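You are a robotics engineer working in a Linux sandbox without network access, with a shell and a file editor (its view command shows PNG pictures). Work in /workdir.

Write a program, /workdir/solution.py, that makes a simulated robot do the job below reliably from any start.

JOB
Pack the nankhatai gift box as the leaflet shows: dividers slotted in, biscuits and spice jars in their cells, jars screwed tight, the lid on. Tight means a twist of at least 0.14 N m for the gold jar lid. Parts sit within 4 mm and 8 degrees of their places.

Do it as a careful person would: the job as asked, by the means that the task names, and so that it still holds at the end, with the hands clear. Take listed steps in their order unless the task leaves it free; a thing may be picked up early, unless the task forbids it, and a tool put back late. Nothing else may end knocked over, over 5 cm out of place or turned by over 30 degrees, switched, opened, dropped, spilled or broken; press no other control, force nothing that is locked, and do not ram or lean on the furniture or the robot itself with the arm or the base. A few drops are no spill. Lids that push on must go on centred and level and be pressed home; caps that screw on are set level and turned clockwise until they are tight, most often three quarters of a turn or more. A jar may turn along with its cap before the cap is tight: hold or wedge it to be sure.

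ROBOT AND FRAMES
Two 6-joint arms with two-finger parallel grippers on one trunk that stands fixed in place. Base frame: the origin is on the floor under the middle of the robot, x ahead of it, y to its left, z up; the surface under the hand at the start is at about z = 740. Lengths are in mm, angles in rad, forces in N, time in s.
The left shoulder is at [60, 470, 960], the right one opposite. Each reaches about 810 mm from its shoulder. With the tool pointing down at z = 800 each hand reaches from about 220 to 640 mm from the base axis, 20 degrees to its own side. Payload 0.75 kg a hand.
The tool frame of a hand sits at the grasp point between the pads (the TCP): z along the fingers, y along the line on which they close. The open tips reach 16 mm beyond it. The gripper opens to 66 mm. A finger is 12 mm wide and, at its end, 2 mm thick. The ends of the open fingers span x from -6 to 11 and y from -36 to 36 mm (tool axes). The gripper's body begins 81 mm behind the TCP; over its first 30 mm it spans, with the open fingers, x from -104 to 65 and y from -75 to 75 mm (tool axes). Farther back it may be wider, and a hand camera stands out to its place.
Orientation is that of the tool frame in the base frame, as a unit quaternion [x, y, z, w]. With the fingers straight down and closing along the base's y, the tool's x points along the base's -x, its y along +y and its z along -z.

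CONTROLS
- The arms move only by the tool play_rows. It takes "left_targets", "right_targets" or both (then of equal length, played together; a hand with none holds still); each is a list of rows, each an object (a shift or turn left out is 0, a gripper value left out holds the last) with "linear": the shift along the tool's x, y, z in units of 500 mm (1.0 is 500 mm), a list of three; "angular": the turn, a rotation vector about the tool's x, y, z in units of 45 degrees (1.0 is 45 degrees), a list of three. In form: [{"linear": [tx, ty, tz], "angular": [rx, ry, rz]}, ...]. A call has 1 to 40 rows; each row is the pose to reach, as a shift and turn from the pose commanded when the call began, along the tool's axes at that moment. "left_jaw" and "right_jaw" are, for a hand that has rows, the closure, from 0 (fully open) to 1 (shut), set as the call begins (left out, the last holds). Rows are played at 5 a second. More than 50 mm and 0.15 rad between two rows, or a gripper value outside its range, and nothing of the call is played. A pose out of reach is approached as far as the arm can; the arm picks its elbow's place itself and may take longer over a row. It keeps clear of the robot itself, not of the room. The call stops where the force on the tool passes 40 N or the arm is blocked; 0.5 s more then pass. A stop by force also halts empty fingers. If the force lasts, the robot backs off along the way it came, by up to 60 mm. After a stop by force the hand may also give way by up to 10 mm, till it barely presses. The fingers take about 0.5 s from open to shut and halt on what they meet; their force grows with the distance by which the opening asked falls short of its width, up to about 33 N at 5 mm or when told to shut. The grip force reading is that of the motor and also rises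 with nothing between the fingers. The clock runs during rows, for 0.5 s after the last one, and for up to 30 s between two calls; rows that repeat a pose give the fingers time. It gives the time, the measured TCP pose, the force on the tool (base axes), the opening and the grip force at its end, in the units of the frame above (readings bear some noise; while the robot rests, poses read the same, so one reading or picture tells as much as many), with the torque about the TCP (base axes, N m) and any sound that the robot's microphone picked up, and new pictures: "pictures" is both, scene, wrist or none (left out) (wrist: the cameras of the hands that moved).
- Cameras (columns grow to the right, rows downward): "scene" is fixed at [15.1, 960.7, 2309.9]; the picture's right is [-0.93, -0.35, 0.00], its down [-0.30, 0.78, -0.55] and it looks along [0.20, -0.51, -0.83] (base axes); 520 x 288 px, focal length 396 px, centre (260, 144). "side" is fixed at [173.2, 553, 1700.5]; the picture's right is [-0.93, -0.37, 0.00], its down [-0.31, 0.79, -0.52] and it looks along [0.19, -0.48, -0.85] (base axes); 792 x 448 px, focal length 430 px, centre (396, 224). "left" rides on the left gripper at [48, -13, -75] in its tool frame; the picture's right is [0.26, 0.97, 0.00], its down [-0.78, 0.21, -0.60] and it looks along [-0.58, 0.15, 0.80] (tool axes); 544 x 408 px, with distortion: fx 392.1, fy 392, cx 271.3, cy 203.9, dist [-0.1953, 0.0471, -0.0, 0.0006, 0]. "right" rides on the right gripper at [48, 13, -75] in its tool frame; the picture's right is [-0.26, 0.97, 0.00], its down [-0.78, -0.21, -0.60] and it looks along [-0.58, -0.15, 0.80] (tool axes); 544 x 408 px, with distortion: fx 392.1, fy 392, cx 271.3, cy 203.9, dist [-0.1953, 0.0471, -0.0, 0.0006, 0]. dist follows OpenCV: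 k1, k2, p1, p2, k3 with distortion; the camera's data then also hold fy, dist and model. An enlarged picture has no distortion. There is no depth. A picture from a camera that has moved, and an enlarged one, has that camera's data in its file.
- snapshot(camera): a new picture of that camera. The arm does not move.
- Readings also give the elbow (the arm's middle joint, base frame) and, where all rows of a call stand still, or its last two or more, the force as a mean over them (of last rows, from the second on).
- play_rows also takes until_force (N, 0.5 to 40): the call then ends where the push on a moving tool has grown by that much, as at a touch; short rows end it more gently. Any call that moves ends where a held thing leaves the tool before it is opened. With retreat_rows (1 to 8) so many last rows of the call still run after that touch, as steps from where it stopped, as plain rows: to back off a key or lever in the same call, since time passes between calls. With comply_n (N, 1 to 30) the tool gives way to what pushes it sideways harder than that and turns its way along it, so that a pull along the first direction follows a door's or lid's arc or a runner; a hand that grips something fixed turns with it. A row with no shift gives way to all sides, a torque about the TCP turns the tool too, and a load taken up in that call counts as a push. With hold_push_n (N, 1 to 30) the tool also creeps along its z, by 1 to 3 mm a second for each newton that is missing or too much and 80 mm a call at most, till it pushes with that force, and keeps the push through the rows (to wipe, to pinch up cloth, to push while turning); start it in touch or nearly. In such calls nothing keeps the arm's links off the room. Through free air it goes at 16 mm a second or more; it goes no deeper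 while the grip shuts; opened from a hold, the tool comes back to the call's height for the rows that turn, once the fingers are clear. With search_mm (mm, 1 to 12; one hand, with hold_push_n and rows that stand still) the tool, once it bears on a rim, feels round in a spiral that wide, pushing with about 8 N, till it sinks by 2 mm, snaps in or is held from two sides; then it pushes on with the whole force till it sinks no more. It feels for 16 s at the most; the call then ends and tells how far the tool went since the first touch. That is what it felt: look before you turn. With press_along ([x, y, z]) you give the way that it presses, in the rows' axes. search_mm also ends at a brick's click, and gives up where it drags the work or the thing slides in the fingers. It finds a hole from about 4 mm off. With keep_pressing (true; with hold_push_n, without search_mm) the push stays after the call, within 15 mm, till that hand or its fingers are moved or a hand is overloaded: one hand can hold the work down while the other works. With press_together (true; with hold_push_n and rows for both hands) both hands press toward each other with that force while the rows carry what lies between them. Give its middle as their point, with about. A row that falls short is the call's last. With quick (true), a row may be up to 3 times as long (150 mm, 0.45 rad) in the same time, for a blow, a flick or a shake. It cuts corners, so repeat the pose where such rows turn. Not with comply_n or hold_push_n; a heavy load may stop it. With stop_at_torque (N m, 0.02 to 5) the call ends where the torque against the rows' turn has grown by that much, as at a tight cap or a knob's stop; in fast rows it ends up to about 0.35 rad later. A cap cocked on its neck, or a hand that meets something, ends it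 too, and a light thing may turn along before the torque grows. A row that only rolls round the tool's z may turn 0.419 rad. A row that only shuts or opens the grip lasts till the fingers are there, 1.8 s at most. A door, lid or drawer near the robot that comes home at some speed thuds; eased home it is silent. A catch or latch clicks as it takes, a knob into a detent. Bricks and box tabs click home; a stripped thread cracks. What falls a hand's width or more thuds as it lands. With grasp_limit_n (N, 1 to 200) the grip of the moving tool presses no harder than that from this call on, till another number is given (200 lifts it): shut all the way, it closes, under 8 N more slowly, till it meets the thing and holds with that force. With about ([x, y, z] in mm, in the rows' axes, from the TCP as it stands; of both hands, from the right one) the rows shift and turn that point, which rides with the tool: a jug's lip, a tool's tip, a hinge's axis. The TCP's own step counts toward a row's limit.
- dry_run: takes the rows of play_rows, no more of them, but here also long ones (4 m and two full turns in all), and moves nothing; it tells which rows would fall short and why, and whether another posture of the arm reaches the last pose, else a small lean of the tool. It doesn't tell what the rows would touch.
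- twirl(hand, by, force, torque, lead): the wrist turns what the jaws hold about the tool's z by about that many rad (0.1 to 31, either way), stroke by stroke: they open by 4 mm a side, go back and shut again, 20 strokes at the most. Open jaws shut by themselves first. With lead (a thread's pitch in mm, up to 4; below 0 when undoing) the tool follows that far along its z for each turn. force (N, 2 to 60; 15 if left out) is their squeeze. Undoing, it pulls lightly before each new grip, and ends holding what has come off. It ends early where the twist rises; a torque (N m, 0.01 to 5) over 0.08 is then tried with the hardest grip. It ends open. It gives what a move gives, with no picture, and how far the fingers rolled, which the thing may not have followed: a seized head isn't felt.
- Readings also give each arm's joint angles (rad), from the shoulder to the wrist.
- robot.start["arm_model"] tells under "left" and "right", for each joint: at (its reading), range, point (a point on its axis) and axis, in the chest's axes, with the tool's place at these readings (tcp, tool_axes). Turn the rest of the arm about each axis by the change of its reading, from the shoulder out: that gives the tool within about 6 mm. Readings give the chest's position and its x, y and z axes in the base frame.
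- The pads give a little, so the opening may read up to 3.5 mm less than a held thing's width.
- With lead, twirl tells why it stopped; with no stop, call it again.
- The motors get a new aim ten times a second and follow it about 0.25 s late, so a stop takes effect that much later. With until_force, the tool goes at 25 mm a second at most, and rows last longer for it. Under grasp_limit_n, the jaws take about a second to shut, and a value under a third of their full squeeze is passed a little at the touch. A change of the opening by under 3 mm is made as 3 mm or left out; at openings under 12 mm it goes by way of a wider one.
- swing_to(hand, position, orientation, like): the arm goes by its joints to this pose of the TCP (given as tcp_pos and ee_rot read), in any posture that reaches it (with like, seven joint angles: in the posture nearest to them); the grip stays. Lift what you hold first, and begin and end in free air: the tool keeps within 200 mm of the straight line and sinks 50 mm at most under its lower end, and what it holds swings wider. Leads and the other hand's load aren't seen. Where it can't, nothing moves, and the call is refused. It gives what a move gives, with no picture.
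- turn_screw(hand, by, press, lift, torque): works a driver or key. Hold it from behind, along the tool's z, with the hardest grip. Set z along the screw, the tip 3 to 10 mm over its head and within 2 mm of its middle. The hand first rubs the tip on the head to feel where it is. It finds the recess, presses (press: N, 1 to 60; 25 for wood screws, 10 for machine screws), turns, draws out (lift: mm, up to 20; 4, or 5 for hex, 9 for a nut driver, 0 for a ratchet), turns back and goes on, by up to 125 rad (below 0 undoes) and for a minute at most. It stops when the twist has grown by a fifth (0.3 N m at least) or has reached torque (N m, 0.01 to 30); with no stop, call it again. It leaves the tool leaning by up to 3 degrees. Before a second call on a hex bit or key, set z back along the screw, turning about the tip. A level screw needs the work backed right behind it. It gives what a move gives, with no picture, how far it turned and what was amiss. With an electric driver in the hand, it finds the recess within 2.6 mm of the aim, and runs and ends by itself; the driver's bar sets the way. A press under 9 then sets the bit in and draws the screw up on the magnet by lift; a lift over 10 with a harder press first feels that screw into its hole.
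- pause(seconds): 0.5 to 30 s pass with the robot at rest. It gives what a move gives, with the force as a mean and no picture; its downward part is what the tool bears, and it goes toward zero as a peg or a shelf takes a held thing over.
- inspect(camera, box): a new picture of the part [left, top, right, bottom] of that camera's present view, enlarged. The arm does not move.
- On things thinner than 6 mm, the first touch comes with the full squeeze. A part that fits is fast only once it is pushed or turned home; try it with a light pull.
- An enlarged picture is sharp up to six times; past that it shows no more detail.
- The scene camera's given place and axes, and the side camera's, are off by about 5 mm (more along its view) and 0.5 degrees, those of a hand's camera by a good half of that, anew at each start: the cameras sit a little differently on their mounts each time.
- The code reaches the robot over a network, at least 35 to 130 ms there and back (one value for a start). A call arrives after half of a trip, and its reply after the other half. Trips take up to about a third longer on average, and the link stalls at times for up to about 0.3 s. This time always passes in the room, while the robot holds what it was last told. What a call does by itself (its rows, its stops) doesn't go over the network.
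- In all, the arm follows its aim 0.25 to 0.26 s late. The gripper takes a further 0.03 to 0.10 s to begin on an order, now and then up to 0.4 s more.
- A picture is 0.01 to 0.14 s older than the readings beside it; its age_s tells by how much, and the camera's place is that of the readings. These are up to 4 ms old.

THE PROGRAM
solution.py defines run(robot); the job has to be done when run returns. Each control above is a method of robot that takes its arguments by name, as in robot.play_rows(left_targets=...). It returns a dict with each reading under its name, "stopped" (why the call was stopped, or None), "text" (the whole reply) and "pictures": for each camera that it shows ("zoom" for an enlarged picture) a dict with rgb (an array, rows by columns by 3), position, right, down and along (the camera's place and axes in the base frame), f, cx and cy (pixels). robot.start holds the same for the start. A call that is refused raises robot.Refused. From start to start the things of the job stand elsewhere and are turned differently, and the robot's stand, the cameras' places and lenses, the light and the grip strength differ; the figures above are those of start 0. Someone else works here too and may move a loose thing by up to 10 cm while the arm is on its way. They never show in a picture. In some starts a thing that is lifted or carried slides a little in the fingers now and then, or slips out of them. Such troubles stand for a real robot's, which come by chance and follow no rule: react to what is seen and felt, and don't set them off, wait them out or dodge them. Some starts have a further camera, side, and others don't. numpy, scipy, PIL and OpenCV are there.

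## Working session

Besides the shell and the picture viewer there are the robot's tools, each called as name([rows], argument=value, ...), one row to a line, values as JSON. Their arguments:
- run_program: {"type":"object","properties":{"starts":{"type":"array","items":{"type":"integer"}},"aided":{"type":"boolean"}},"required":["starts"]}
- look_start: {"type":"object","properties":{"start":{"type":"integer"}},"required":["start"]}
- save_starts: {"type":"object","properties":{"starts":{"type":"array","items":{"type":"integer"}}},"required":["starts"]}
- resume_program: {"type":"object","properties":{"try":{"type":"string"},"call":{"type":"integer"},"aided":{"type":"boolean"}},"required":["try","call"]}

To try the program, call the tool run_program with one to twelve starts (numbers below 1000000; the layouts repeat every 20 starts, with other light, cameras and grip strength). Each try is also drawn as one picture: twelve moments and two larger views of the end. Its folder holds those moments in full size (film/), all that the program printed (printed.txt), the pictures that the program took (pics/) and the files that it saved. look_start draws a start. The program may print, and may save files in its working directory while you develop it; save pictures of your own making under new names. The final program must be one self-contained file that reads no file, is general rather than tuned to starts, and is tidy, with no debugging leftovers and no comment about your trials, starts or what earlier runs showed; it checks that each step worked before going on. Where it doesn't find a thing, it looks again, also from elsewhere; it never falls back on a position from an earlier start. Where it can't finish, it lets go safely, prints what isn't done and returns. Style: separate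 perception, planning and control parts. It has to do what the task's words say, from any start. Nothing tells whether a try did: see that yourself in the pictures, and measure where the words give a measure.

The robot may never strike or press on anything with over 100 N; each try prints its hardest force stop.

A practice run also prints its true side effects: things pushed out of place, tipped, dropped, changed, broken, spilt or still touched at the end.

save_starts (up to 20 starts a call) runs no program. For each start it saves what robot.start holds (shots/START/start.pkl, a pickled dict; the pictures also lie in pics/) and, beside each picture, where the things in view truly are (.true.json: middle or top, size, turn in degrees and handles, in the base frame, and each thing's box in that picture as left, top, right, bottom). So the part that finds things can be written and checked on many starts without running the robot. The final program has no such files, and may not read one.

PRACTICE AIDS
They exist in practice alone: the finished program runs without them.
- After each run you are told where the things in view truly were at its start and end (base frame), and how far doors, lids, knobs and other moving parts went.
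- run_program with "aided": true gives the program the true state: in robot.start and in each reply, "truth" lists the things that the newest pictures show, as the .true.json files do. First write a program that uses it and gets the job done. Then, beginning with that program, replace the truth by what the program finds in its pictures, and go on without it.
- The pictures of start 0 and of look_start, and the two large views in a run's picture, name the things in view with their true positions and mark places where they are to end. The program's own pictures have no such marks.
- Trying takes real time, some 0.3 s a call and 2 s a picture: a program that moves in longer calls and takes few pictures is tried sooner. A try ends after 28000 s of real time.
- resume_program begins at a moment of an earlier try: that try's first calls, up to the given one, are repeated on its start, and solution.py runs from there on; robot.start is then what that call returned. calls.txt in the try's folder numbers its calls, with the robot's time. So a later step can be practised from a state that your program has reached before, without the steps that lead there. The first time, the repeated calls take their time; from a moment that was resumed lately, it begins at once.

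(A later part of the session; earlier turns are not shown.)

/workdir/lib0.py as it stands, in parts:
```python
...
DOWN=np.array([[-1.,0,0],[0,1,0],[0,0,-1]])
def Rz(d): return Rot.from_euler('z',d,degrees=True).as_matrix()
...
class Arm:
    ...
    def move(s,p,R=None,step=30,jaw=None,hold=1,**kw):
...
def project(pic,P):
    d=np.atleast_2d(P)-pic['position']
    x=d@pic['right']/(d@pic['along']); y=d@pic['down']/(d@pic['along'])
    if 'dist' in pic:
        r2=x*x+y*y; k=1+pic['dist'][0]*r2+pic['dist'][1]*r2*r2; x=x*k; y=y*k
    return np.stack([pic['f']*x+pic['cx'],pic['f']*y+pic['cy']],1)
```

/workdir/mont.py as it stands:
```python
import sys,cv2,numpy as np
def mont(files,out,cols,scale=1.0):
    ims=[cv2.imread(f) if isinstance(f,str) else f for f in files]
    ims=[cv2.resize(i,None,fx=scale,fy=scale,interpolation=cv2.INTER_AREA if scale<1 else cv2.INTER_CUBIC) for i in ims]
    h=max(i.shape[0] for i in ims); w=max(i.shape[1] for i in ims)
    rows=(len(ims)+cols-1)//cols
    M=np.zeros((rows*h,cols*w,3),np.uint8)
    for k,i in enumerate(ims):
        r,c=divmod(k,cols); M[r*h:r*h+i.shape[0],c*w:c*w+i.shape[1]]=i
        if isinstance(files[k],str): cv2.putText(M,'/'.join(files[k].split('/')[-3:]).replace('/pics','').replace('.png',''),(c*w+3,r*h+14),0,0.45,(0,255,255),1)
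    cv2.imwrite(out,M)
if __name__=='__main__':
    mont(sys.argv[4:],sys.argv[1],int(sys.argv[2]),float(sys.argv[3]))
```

View /workdir/v/a.png

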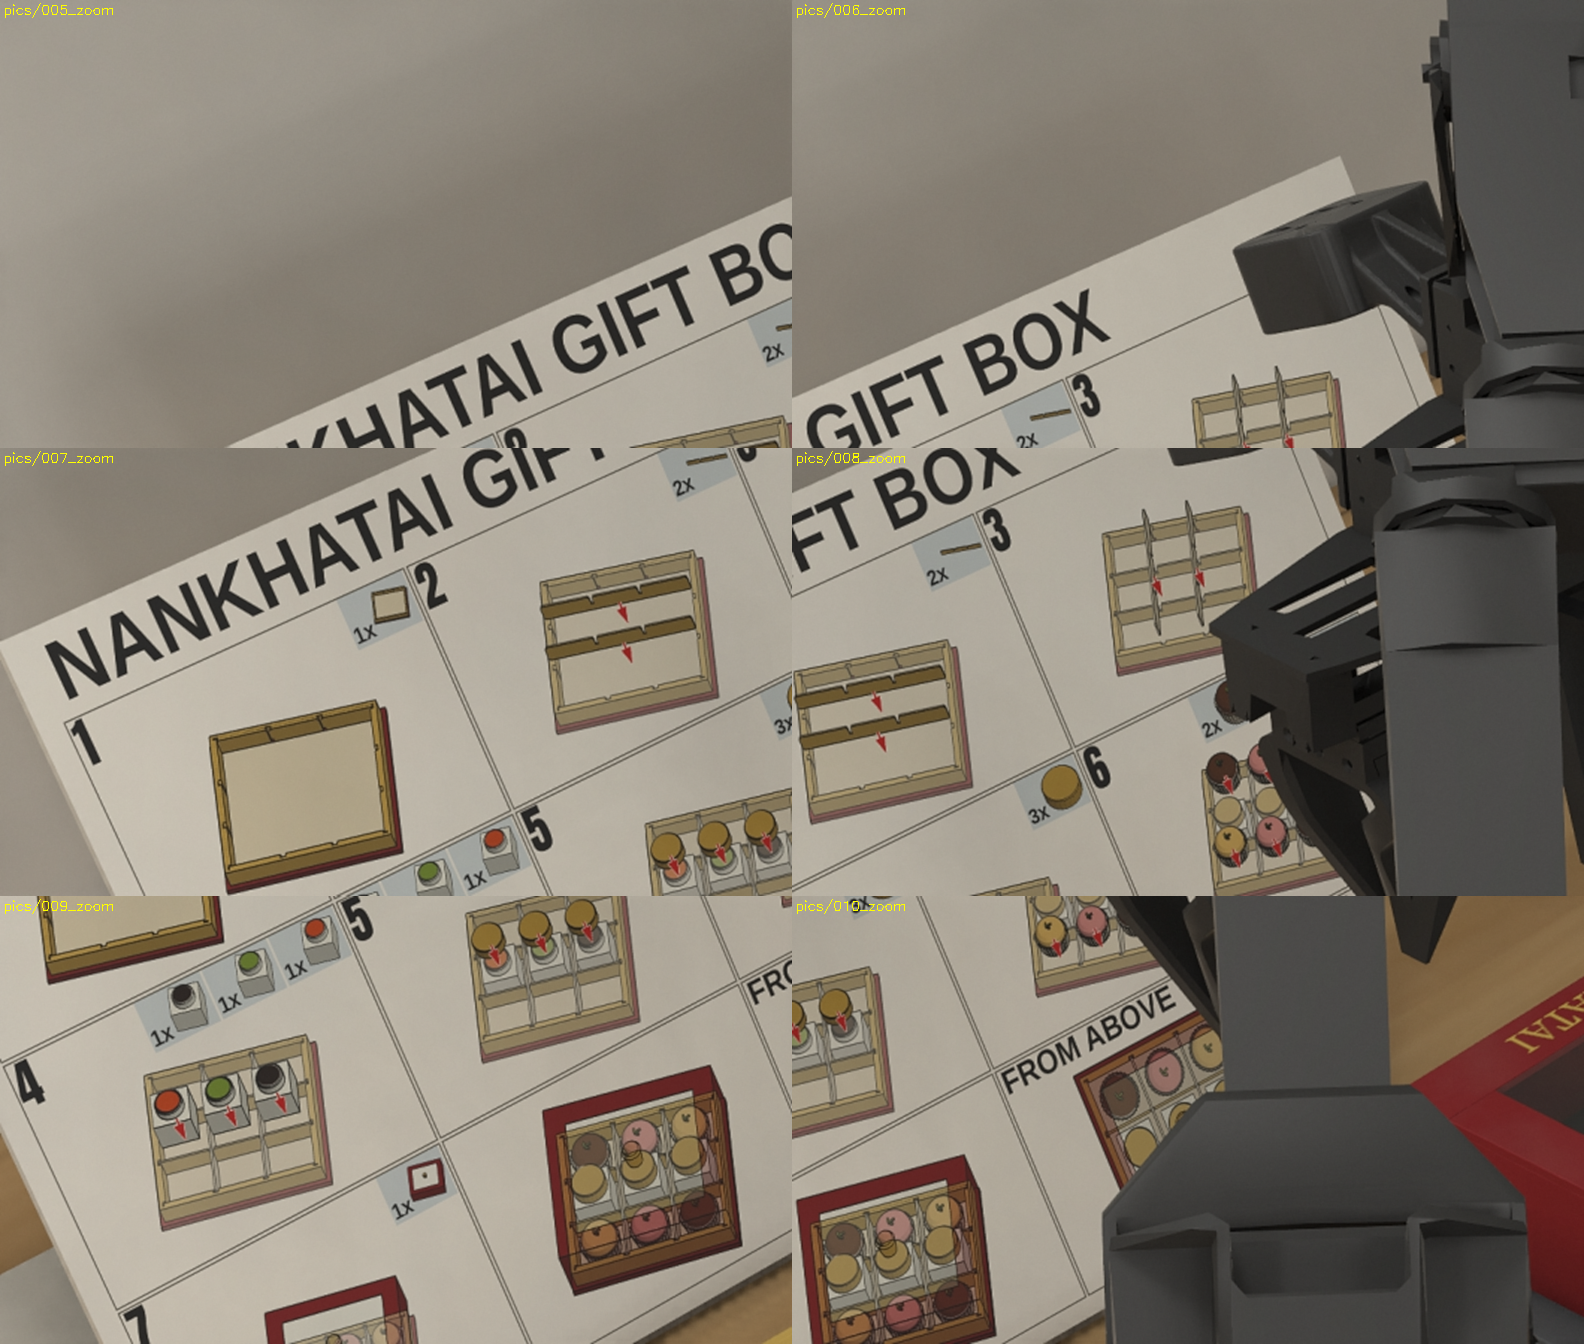

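View /workdir/v/b.png

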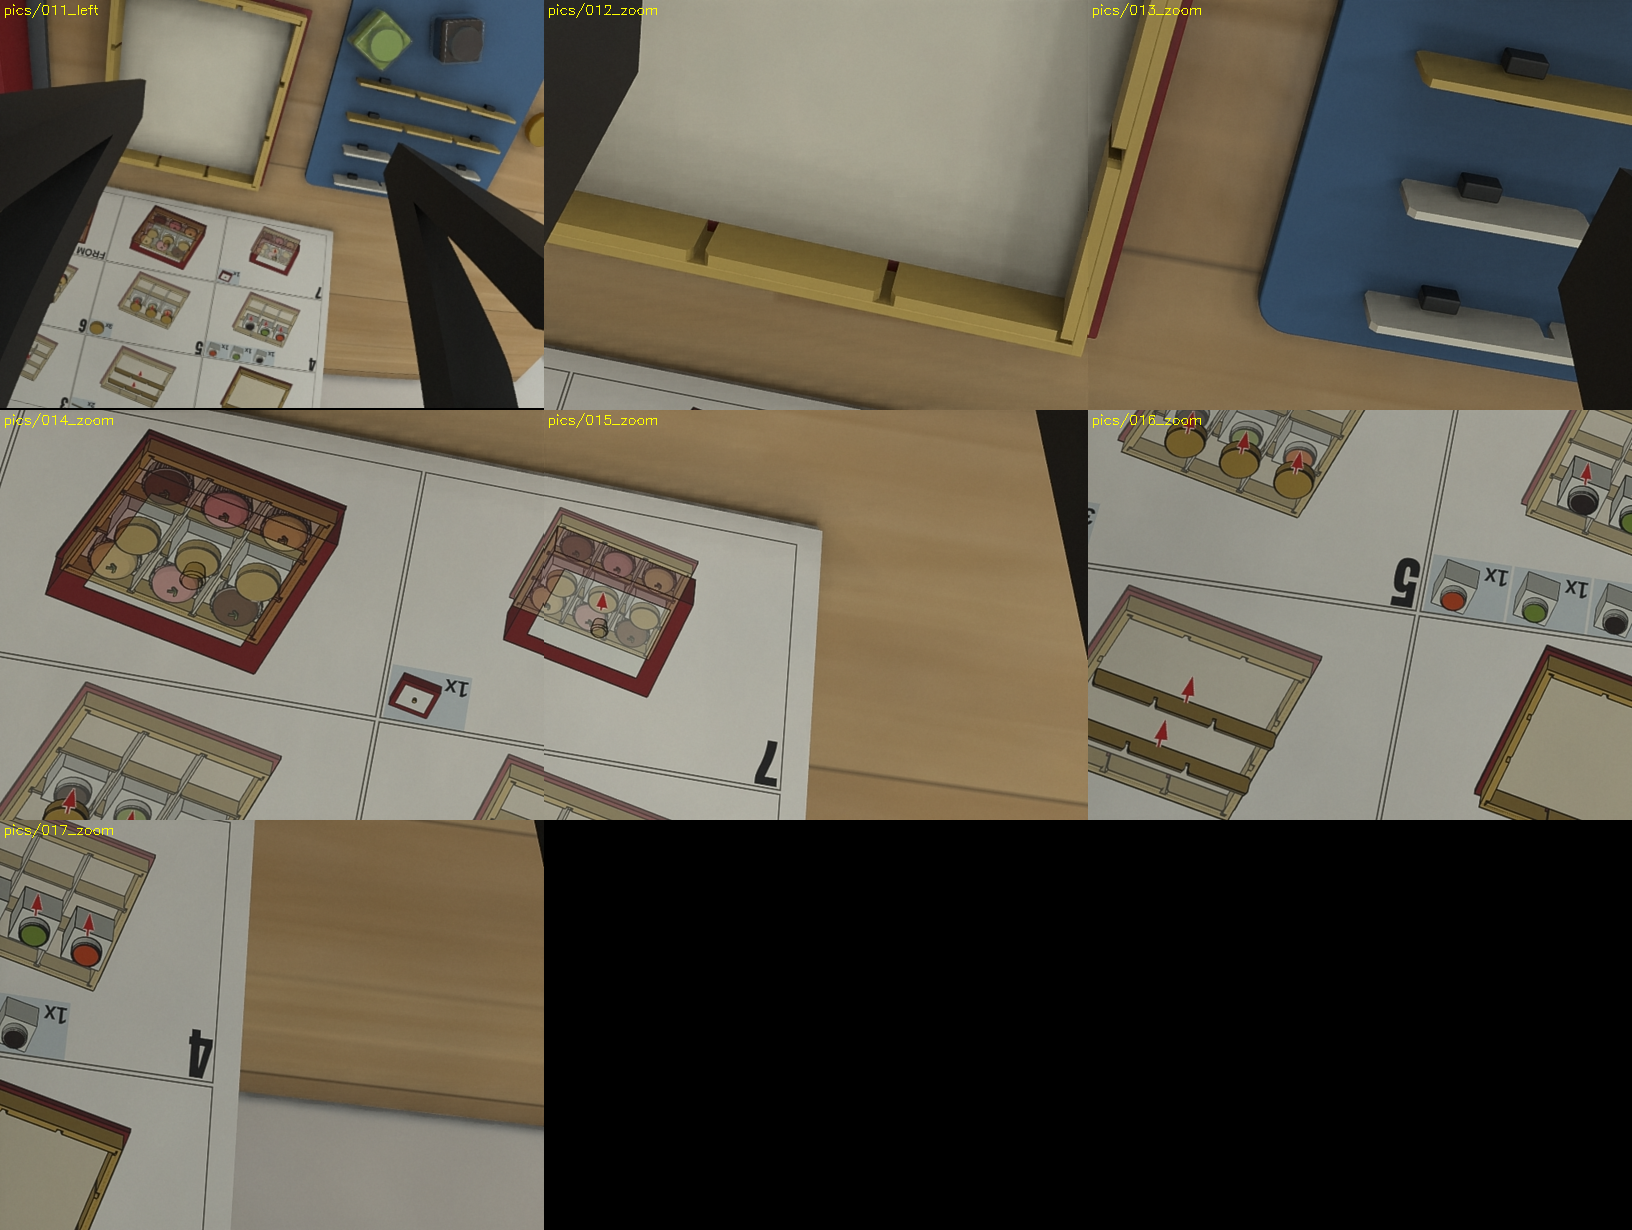

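```bash
cd /workdir; cat > kin_test.py <<'E'
import pickle,numpy as np
from scipy.spatial.transform import Rotation as Rot
np.set_printoptions(precision=3,suppress=True,linewidth=150)
def fk(m,q):
    R=np.eye(3);t=np.zeros(3);pts=[];axs=[]
    for i in range(7):
        a=np.array(m['axis'][i]);p=np.array(m['point'][i])
        pts.append(R@p+t);axs.append(R@a)
        if not a.any(): continue
        Ri=Rot.from_rotvec(a/np.linalg.norm(a)*(q[i]-m['at'][i])).as_matrix()
        t=t+R@(p-Ri@p);R=R@Ri
    return R@np.array(m['tcp'])+t,R@np.array(m['tool_axes']).T,np.array(pts),np.array(axs)
for s in (0,4):
  st=pickle.load(open(f'shots/{s}/start.pkl','rb'))
  for side in ('left','right'):
    m=st['arm_model'][side]
    p,R,pts,axs=fk(m,np.zeros(7))
    print(side,p,'\n',R,'\n',np.hstack([pts,axs]))
E
python3 kin_test.py
```

```text
left [119.47  470.024 799.69 ] 
 [[ 1.     0.001 -0.001]
 [-0.001  1.     0.   ]
 [ 0.001 -0.     1.   ]] 
 [[ 60.    470.    -48.      0.      0.     -1.   ]
 [ 60.    470.      0.     -0.      1.      0.   ]
 [ 60.    470.      0.      0.      0.      0.   ]
 [119.557 470.03  299.979  -0.      1.      0.   ]
 [119.504 470.011 499.993  -0.      0.     -1.   ]
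 [119.533 470.032 599.966  -0.      1.     -0.   ]
 [119.546 470.005 704.679   0.     -0.     -1.   ]]
right [ 119.386 -469.945  799.734] 
 [[ 1.    -0.001 -0.001]
 [ 0.001  1.    -0.   ]
 [ 0.001 -0.     1.   ]] 
 [[  60.    -470.     -48.1      0.       0.       1.   ]
 [  60.    -470.       0.       0.       1.       0.   ]
 [  60.    -470.       0.       0.       0.       0.   ]
 [ 119.544 -470.049  299.993    0.       1.       0.   ]
 [ 119.493 -469.965  499.997   -0.      -0.       1.   ]
 [ 119.516 -469.993  600.008    0.       1.      -0.   ]
 [ 119.531 -469.946  704.723   -0.      -0.       1.   ]]
left [119.425 469.989 799.758] 
 [[ 1.     0.001 -0.001]
 [-0.001  1.    -0.   ]
 [ 0.001  0.     1.   ]] 
 [[ 60.    470.    -48.1     0.      0.     -1.   ]
 [ 60.    470.      0.      0.      1.      0.   ]
 [ 60.    470.      0.      0.      0.      0.   ]
 [119.621 470.017 299.965   0.      1.      0.   ]
 [119.563 469.967 499.95   -0.      0.     -1.   ]
 [119.532 470.013 599.935  -0.      1.      0.   ]
 [119.548 469.933 704.748  -0.      0.     -1.   ]]
right [ 119.372 -470.01   799.717] 
 [[ 1.    -0.001 -0.001]
 [ 0.001  1.    -0.   ]
 [ 0.001  0.     1.   ]] 
 [[  60.    -470.     -48.       0.       0.       1.   ]
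 [  60.    -470.      -0.       0.       1.       0.   ]
 [  60.    -470.      -0.       0.       0.       0.   ]
 [ 119.527 -470.029  299.943    0.       1.      -0.   ]
 [ 119.484 -469.963  499.994    0.      -0.       1.   ]
 [ 119.516 -470.036  599.994    0.       1.       0.   ]
 [ 119.514 -469.952  704.706   -0.      -0.       1.   ]]
```

```bash
cd /workdir; cat >> lib0.py <<'E'
class Log:
    def __init__(s,robot):
        s._r=robot; s.start=robot.start; s.Refused=robot.Refused; s.log=[]; s.keep('start',{},robot.start)
    def keep(s,n,kw,r):
        d={k:v for k,v in r.items() if k!='pictures'}
        d['pictures']={c:{a:b for a,b in p.items() if a!='rgb'} for c,p in r.get('pictures',{}).items()}
        s.log.append((n,kw,d))
        for c,p in r.get('pictures',{}).items():
            pass
        pickle.dump(s.log,open('log.pkl','wb'))
    def __getattr__(s,n):
        def f(**kw):
            r=getattr(s._r,n)(**kw); s.keep(n,kw,r); return r
        return f
def zoom_at(robot,cam,pic,P,w):
    c=project(pic,np.array(P,float))[0]; H,W=pic['rgb'].shape[:2]; h=w*H/W
    x=np.clip(c[0]-w/2,0,W-w); y=np.clip(c[1]-h/2,0,H-h)
    return robot.inspect(camera=cam,box=[int(x),int(y),int(x+w),int(y+h)])
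E
cat lib0.py > solution.py; cat >> solution.py <<'E'
def run(robot):
    robot=Log(robot)
    L=Arm(robot,'left'); Rr=Arm(robot,'right')
    r=Rr.move([300,-450,1000],DOWN)
    L.move([250,450,1000],DOWN)
    P=robot.start['pictures']
    zoom_at(robot,'side',P['side'],[434,25,755],132)
    zoom_at(robot,'scene',P['scene'],[434,25,755],87)
    zoom_at(robot,'side',P['side'],[540,300,755],132)
    zoom_at(robot,'side',P['side'],[370,330,755],150)
    zoom_at(robot,'side',P['side'],[532,-255,780],132)
    zoom_at(robot,'side',P['side'],[340,-290,780],132)
    for p,yaw in (([350,60,980],0),([350,60,900],0),([400,40,860],0),([400,40,820],0),([400,40,820],13),([430,60,820],13),([380,60,820],13),([430,25,820],13),([434,60,860],-77),([434,90,860],-77),([400,60,860],-40),([400,60,860],40),([400,0,860],70),([350,60,900],0)):
        L.move(p,Rz(yaw)@DOWN,pictures='wrist',hold=2)
E
```

```text
(no output)
```

run_program(starts=[0])

```text
start 0: the program ran to its end; ended at 38 s after 22 calls; force stops 0; side effects: none; picture: runs/004_start0/film.png
truly, at the start (base frame, mm): gift box middle [434.0, 25.0, 753.0], turned -77.0 degrees; long divider middle [480.0, 300.0, 758.0], turned -90.0 degrees; long divider middle [520.0, 300.0, 758.0], turned -90.0 degrees; short divider middle [560.0, 300.0, 758.0], turned -90.0 degrees; short divider middle [600.0, 300.0, 758.0], turned -90.0 degrees; square saffron jar middle [415.0, 373.0, 770.0], turned -23.0 degrees; square pistachio jar middle [429.0, 249.0, 770.0], turned -77.0 degrees; square clove jar middle [518.0, 474.0, 762.0], turned 68.0 degrees; cardamom biscuit case middle [315.0, -338.0, 764.0], turned 177.0 degrees; rose biscuit case middle [288.0, -155.0, 764.0], turned -90.0 degrees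; cocoa biscuit case middle [375.0, -438.0, 756.0], turned -171.0 degrees; cocoa biscuit case middle [360.0, -158.0, 764.0], turned 47.0 degrees; rose biscuit case middle [387.0, -337.0, 764.0], turned -90.0 degrees; cardamom biscuit case middle [317.0, -255.0, 764.0], turned -90.0 degrees; gift box lid middle [532.0, -255.0, 786.0], turned -90.0 degrees; gold jar lid middle [328.0, 417.0, 754.0], turned -39.0 degrees
truly, at the end (base frame, mm): gift box middle [434.0, 25.0, 753.0], turned -77.0 degrees; long divider middle [480.0, 300.0, 758.0], turned -90.0 degrees; long divider middle [520.0, 300.0, 758.0], turned -90.0 degrees; short divider middle [560.0, 300.0, 758.0], turned -90.0 degrees; short divider middle [600.0, 300.0, 758.0], turned -90.0 degrees; square saffron jar middle [415.0, 373.0, 770.0], turned -23.0 degrees; square pistachio jar middle [429.0, 249.0, 770.0], turned -77.0 degrees; square clove jar middle [518.0, 474.0, 762.0], turned 68.0 degrees; cardamom biscuit case middle [315.0, -338.0, 764.0], turned 177.0 degrees; rose biscuit case middle [288.0, -155.0, 764.0], turned -90.0 degrees; cocoa biscuit case middle [375.0, -438.0, 756.0], turned -171.0 degrees; cocoa biscuit case middle [360.0, -158.0, 764.0], turned 47.0 degrees; rose biscuit case middle [387.0, -337.0, 764.0], turned -90.0 degrees; cardamom biscuit case middle [317.0, -255.0, 764.0], turned -90.0 degrees; gift box lid middle [532.0, -255.0, 786.0], turned -90.0 degrees; gold jar lid middle [328.0, 417.0, 754.0], turned -39.0 degrees
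right to [ 300 -450 1000] err [ 0.9  1.  -1.2] [0.3 0.  0. ] f [5.6 1.  0.4] None t 2.8
left to [ 250  450 1000] err [ 1.3 -1.7 -0.7] [-0.6 -0.2 -0.1] f [ 5.  -0.5  0.9] None t 6.0
left to [350  60 980] err [-1.3  3.2 -1.9] [0.2 0.1 0.1] f [-7.   9.9 -2.7] None t 10.7
left to [350  60 900] err [ 2.6 -2.3  3.7] [ 0.  -0.1  0.2] f [ 1.  -0.7  2.9] None t 12.3
left to [400  40 860] err [-3.5  1.2 -3.5] [0.1 0.1 0. ] f [-7.8 10.4 -0.9] None t 14.0
left to [400  40 820] err [ 0.7 -2.2  3.1] [ 0.   0.  -0.1] f [-1.   2.1  2.4] None t 15.4
left to [400  40 820] err [-0.2  0.9 -4.6] [ 0.2  0.  -0.4] f [ 4.1 -5.1  1.3] None t 16.8
left to [430  60 820] err [1.1 2.4 1.4] [-0.5  0.1  0.7] f [-8.   9.1 -0.4] None t 18.3
left to [380  60 820] err [ -2.6   0.6 -12.6] [ 1.5  0.9 -0.7] f [  8.6 -11.3  -3.6] None t 19.7
left to [430  25 820] err [ 2.3 -1.1 13.3] [-0.9 -1.   0.2] f [-10.9  12.4  -0.1] None t 21.4
left to [434  60 860] err [ -1.8  -1.4 -12.9] [0.4 0.9 0.4] f [  9.2 -11.5  -3.4] None t 25.3
left to [434  90 860] err [0.4 2.9 0.1] [ 0.2  0.4 -0.2] f [ 10.5 -11.4  -2.3] None t 26.8
left to [400  60 860] err [0.4 1.7 0.3] [ 0.2 -0.3 -0.2] f [ 2.7 -3.1 -2.1] None t 29.0
left to [400  60 860] err [-0.2 -0.9  3.9] [-0.3 -0.1  0.1] f [ 0.1 -0.5 -1.2] None t 32.4
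left to [400   0 860] err [ 1.7 -0.7  8.8] [-0.8 -0.8 -0.1] f [-9.1 13.5 -1. ] None t 34.5
left to [350  60 900] err [ 0.3  0.4 -9.5] [0.8 0.8 0.5] f [ 4.6 -5.8 -1.9] None t 37.7
```

```bash
cd /workdir/runs/004_start0; ls; ls pics | grep png | tr '\n' ' '; python3 ../../mont.py ../../v/a.png 2 1 pics/*zoom.png;  python3 ../../mont.py ../../v/b.png 4 0.85 $(ls pics/*left.png | tail -14)
```

```text
calls.txt
film
film.png
log.pkl
pics
printed.txt
solution.py
000_left.png 000_right.png 000_scene.png 000_side.png 004_zoom.png 005_zoom.png 006_zoom.png 007_zoom.png 008_zoom.png 009_zoom.png 010_left.png 011_left.png 013_left.png 014_left.png 015_left.png 016_left.png 018_left.png 019_left.png 020_left.png 022_left.png 023_left.png 024_left.png 026_left.png 027_left.png 
```

View /workdir/v/a.png

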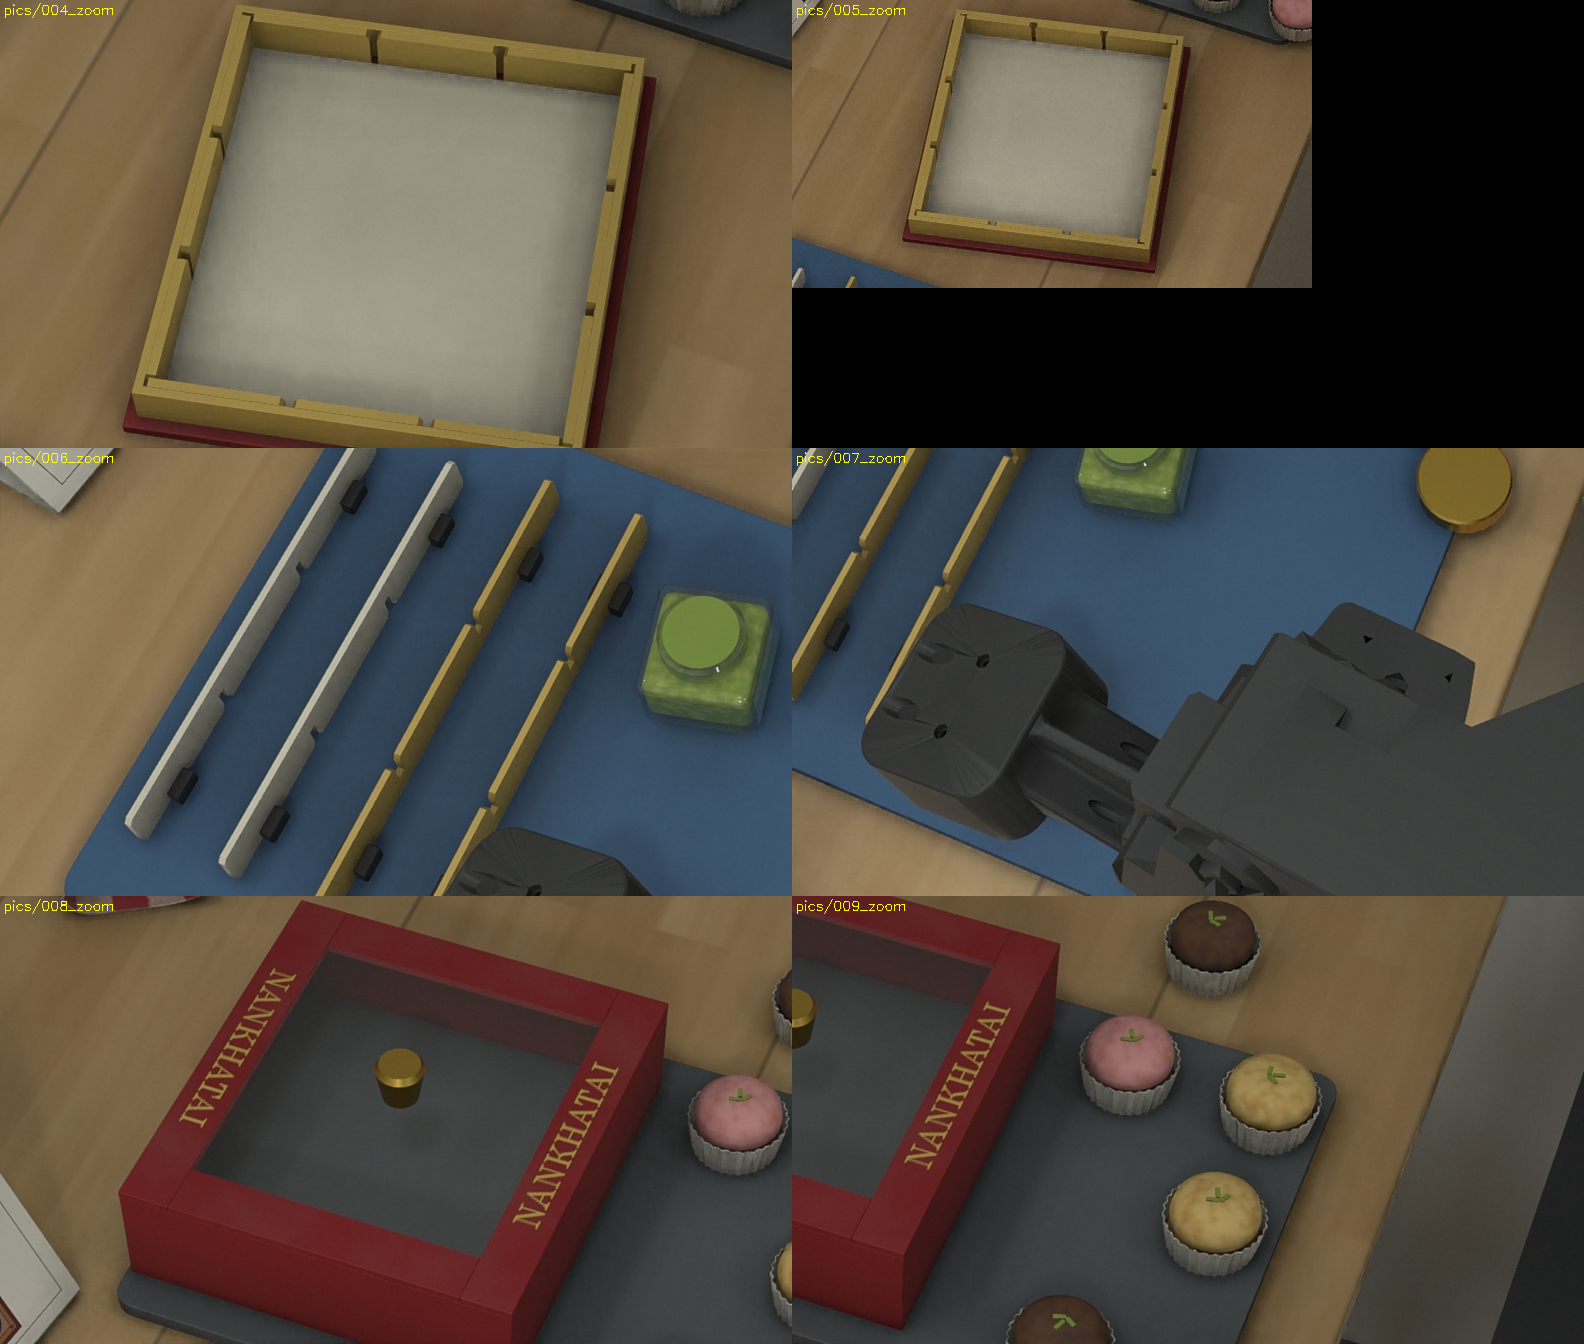

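View /workdir/v/b.png

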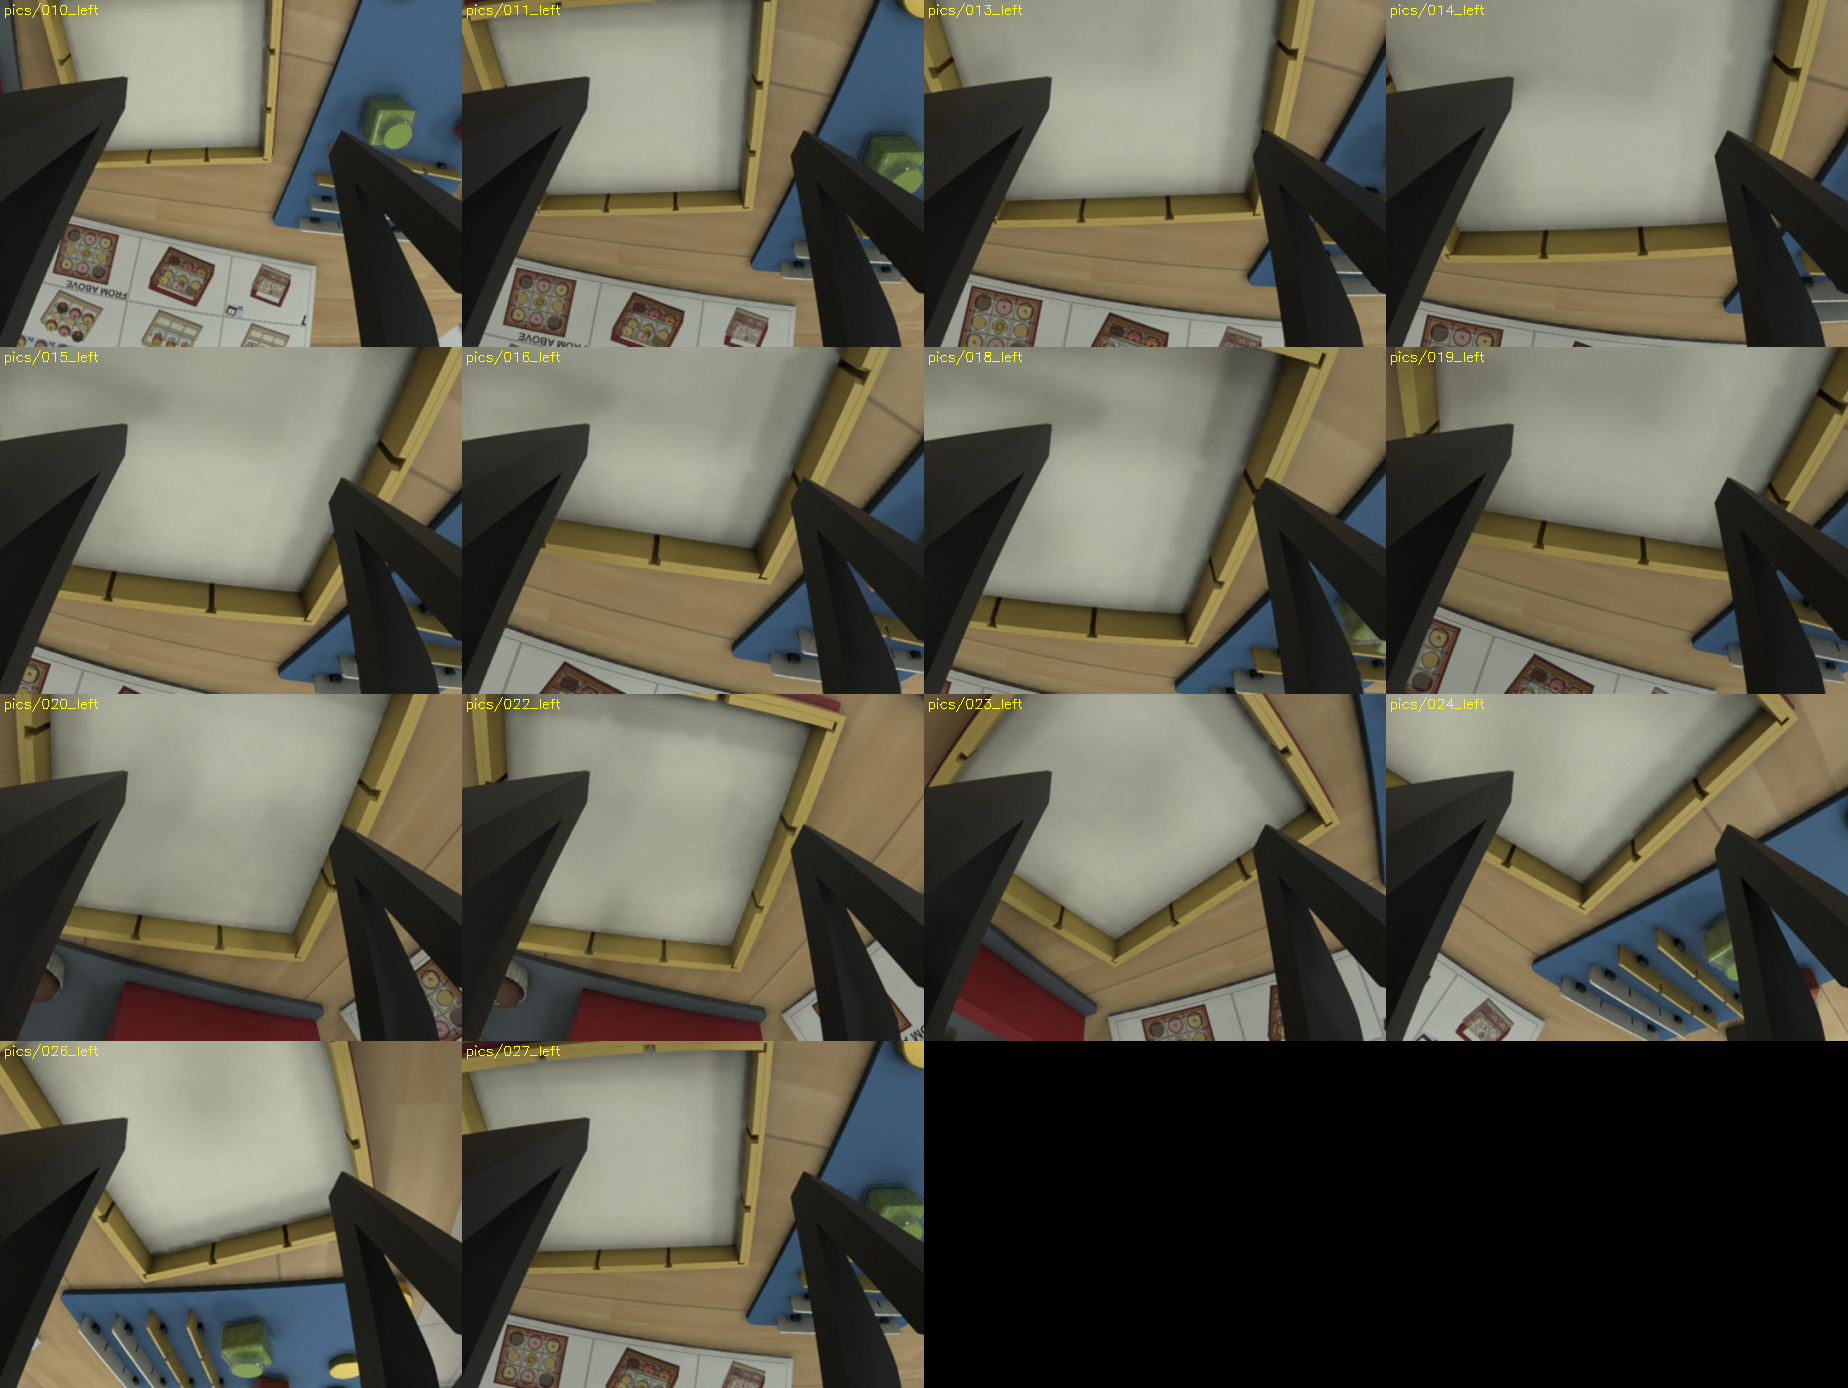

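```bash
cd /workdir; cat > crop.py <<'E'
import sys,cv2,numpy as np
def crop(f,x0,y0,x1,y1,k,gain=1.0):
    im=cv2.imread(f)[y0:y1,x0:x1]
    im=cv2.resize(np.clip(im*gain,0,255).astype(np.uint8),None,fx=k,fy=k,interpolation=cv2.INTER_CUBIC)
    st=10 if k>=5 else 20 if k>=2.5 else 50
    for x in range((x0+st-1)//st*st,x1,st):
        X=int((x-x0+.5)*k); cv2.line(im,(X,0),(X,6),(0,255,255),1); cv2.putText(im,str(x),(X-10,17),0,0.35,(0,255,255),1)
    for y in range((y0+st-1)//st*st,y1,st):
        Y=int((y-y0+.5)*k); cv2.line(im,(0,Y),(6,Y),(0,255,255),1); cv2.putText(im,str(y),(7,Y+4),0,0.35,(0,255,255),1)
    return im
if __name__=='__main__':
    a=sys.argv
    cv2.imwrite(a[1],crop(a[2],*map(int,a[3:7]),float(a[7]),float(a[8]) if len(a)>8 else 1.0))
E
python3 - <<'E'
from crop import crop
from mont import mont
f='runs/004_start0/pics/004_zoom.png'
mont([crop(f,220,0,400,90,5,1.5),crop(f,490,30,670,120,5,1.5),crop(f,115,358,295,448,5,1.5),crop(f,150,200,330,290,5,1.5)],'v/a.png',2)
E
```

```text
(no output)
```

View /workdir/v/a.png

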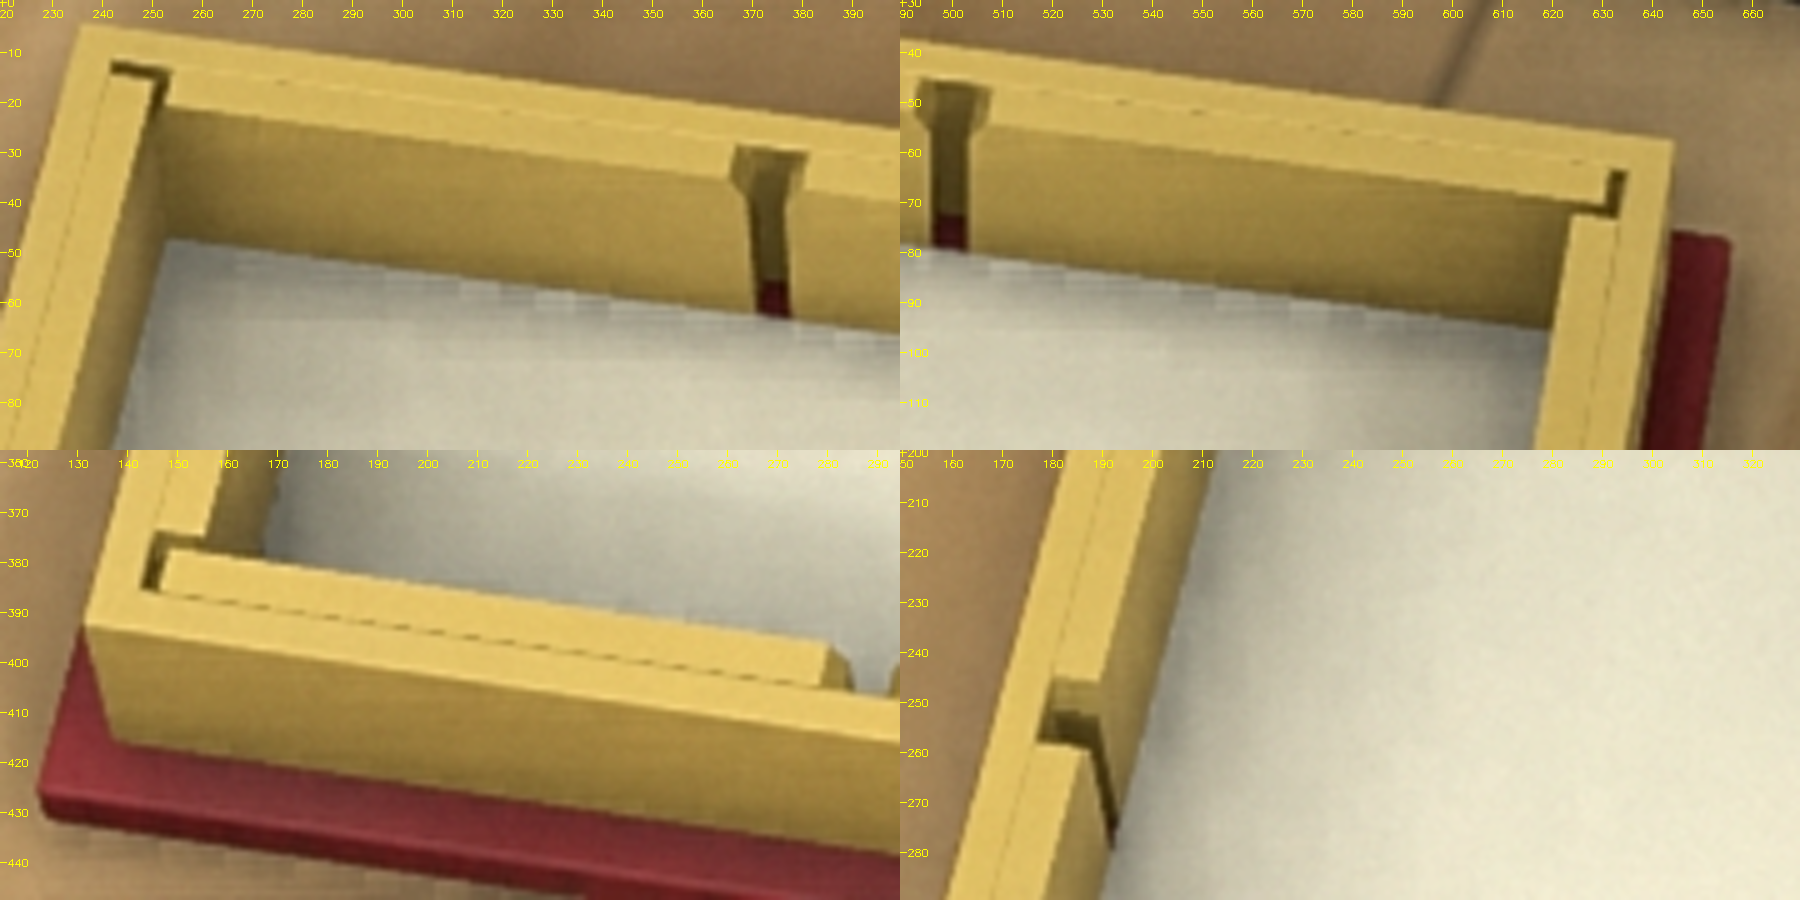

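```bash
cd /workdir; cat > vis0.py <<'E'
import json,cv2,numpy as np,pickle
from scipy.spatial.transform import Rotation as Rot
from scipy.optimize import least_squares
from scipy import ndimage
np.set_printoptions(precision=2,suppress=True,linewidth=170)
def Rz(d): return Rot.from_euler('z',d,degrees=True).as_matrix()
def rv(w): return Rot.from_rotvec(w).as_matrix()
def load(f):
    d=json.load(open(f.replace('.png','.json'))); d={k:(np.array(v) if isinstance(v,list) else v) for k,v in d.items()}
    d['rgb']=cv2.imread(f)[:,:,::-1].copy(); return d
def camR(p):
    U,_,V=np.linalg.svd(np.stack([p['right'],p['down'],p['along']],1)); return U@V
def proj_c(p,X):
    x=X[...,0]/X[...,2]; y=X[...,1]/X[...,2]
    if 'dist' in p:
        k1,k2,p1,p2,_=p['dist']; r2=x*x+y*y; k=1+k1*r2+k2*r2*r2
        x,y=x*k+2*p1*x*y+p2*(r2+2*x*x),y*k+p1*(r2+2*y*y)+2*p2*x*y
    return np.stack([p['f']*x+p['cx'],p.get('fy',p['f'])*y+p['cy']],-1)
def ray_c(p,uv):
    uv=np.atleast_2d(np.array(uv,float))
    K=np.array([[p['f'],0,p['cx']],[0,p.get('fy',p['f']),p['cy']],[0,0,1]])
    xy=cv2.undistortPointsIter(uv[:,None],K,np.array(p.get('dist',np.zeros(5))),None,None,(3,30,1e-6))[:,0]
    return np.c_[xy,np.ones(len(xy))]
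def on_z(p,uv,z,R=None,t=None):
    R=camR(p) if R is None else R; t=p['position'] if t is None else t
    d=ray_c(p,uv)@R.T; return t+d*((z-t[2])/d[:,2])[:,None]
E
python3 - <<'E'
from vis0 import *
p=load('runs/004_start0/pics/004_zoom.png')
def loc(uv,z): return (on_z(p,np.array(uv)+.5,z)-[434,25,740])@Rz(-77)
print(loc([(235.6,4.5),(644,57.8),(131.5,392.5),(252.5,20.5),(242,12),(635,64),(143,385)],766.7))
print(loc([(366.8,28.6),(381.2,30.3),(493.5,45),(507.8,47),(365.5,35),(380.5,37),(180,245),(177,257.5),(279.5,396.5)],766.7))
for z in (743,744,745): print(loc([(122,425),(655.5,77.5),(253,47),(137,415.5),(371,62),(378,63),(496,79),(503,80)],z))
E
```

```text
[[  97.5    91.74   26.7 ]
 [  95.28  -94.23   26.7 ]
 [-103.25   93.88   26.7 ]
 [  89.84   82.41   26.7 ]
 [  93.8    88.04   26.7 ]
 [  91.34  -90.68   26.7 ]
 [ -99.14   89.97   26.7 ]]
[[ 92.96  30.77  26.7 ]
 [ 92.99  24.22  26.7 ]
 [ 92.37 -26.84  26.7 ]
 [ 92.22 -33.33  26.7 ]
 [ 89.39  30.72  26.7 ]
 [ 89.29  23.88  26.7 ]
 [-30.74  89.35  26.7 ]
 [-37.01  89.28  26.7 ]
 [-96.14  33.3   26.7 ]]
[[-106.97  100.18    3.  ]
 [ 102.11  -99.69    3.  ]
 [  91.96   84.72    3.  ]
 [-101.67   94.97    3.  ]
 [  91.62   29.77    3.  ]
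 [  91.54   26.51    3.  ]
 [  90.64  -28.08    3.  ]
 [  90.56  -31.31    3.  ]]
[[-107.45   99.94    4.  ]
 [ 101.41  -99.72    4.  ]
 [  91.27   84.49    4.  ]
 [-102.16   94.73    4.  ]
 [  90.92   29.6     4.  ]
 [  90.84   26.34    4.  ]
 [  89.95  -28.2     4.  ]
 [  89.87  -31.42    4.  ]]
[[-107.94   99.69    5.  ]
 [ 100.7   -99.76    5.  ]
 [  90.58   84.26    5.  ]
 [-102.65   94.49    5.  ]
 [  90.23   29.43    5.  ]
 [  90.15   26.17    5.  ]
 [  89.26  -28.31    5.  ]
 [  89.18  -31.53    5.  ]]
```

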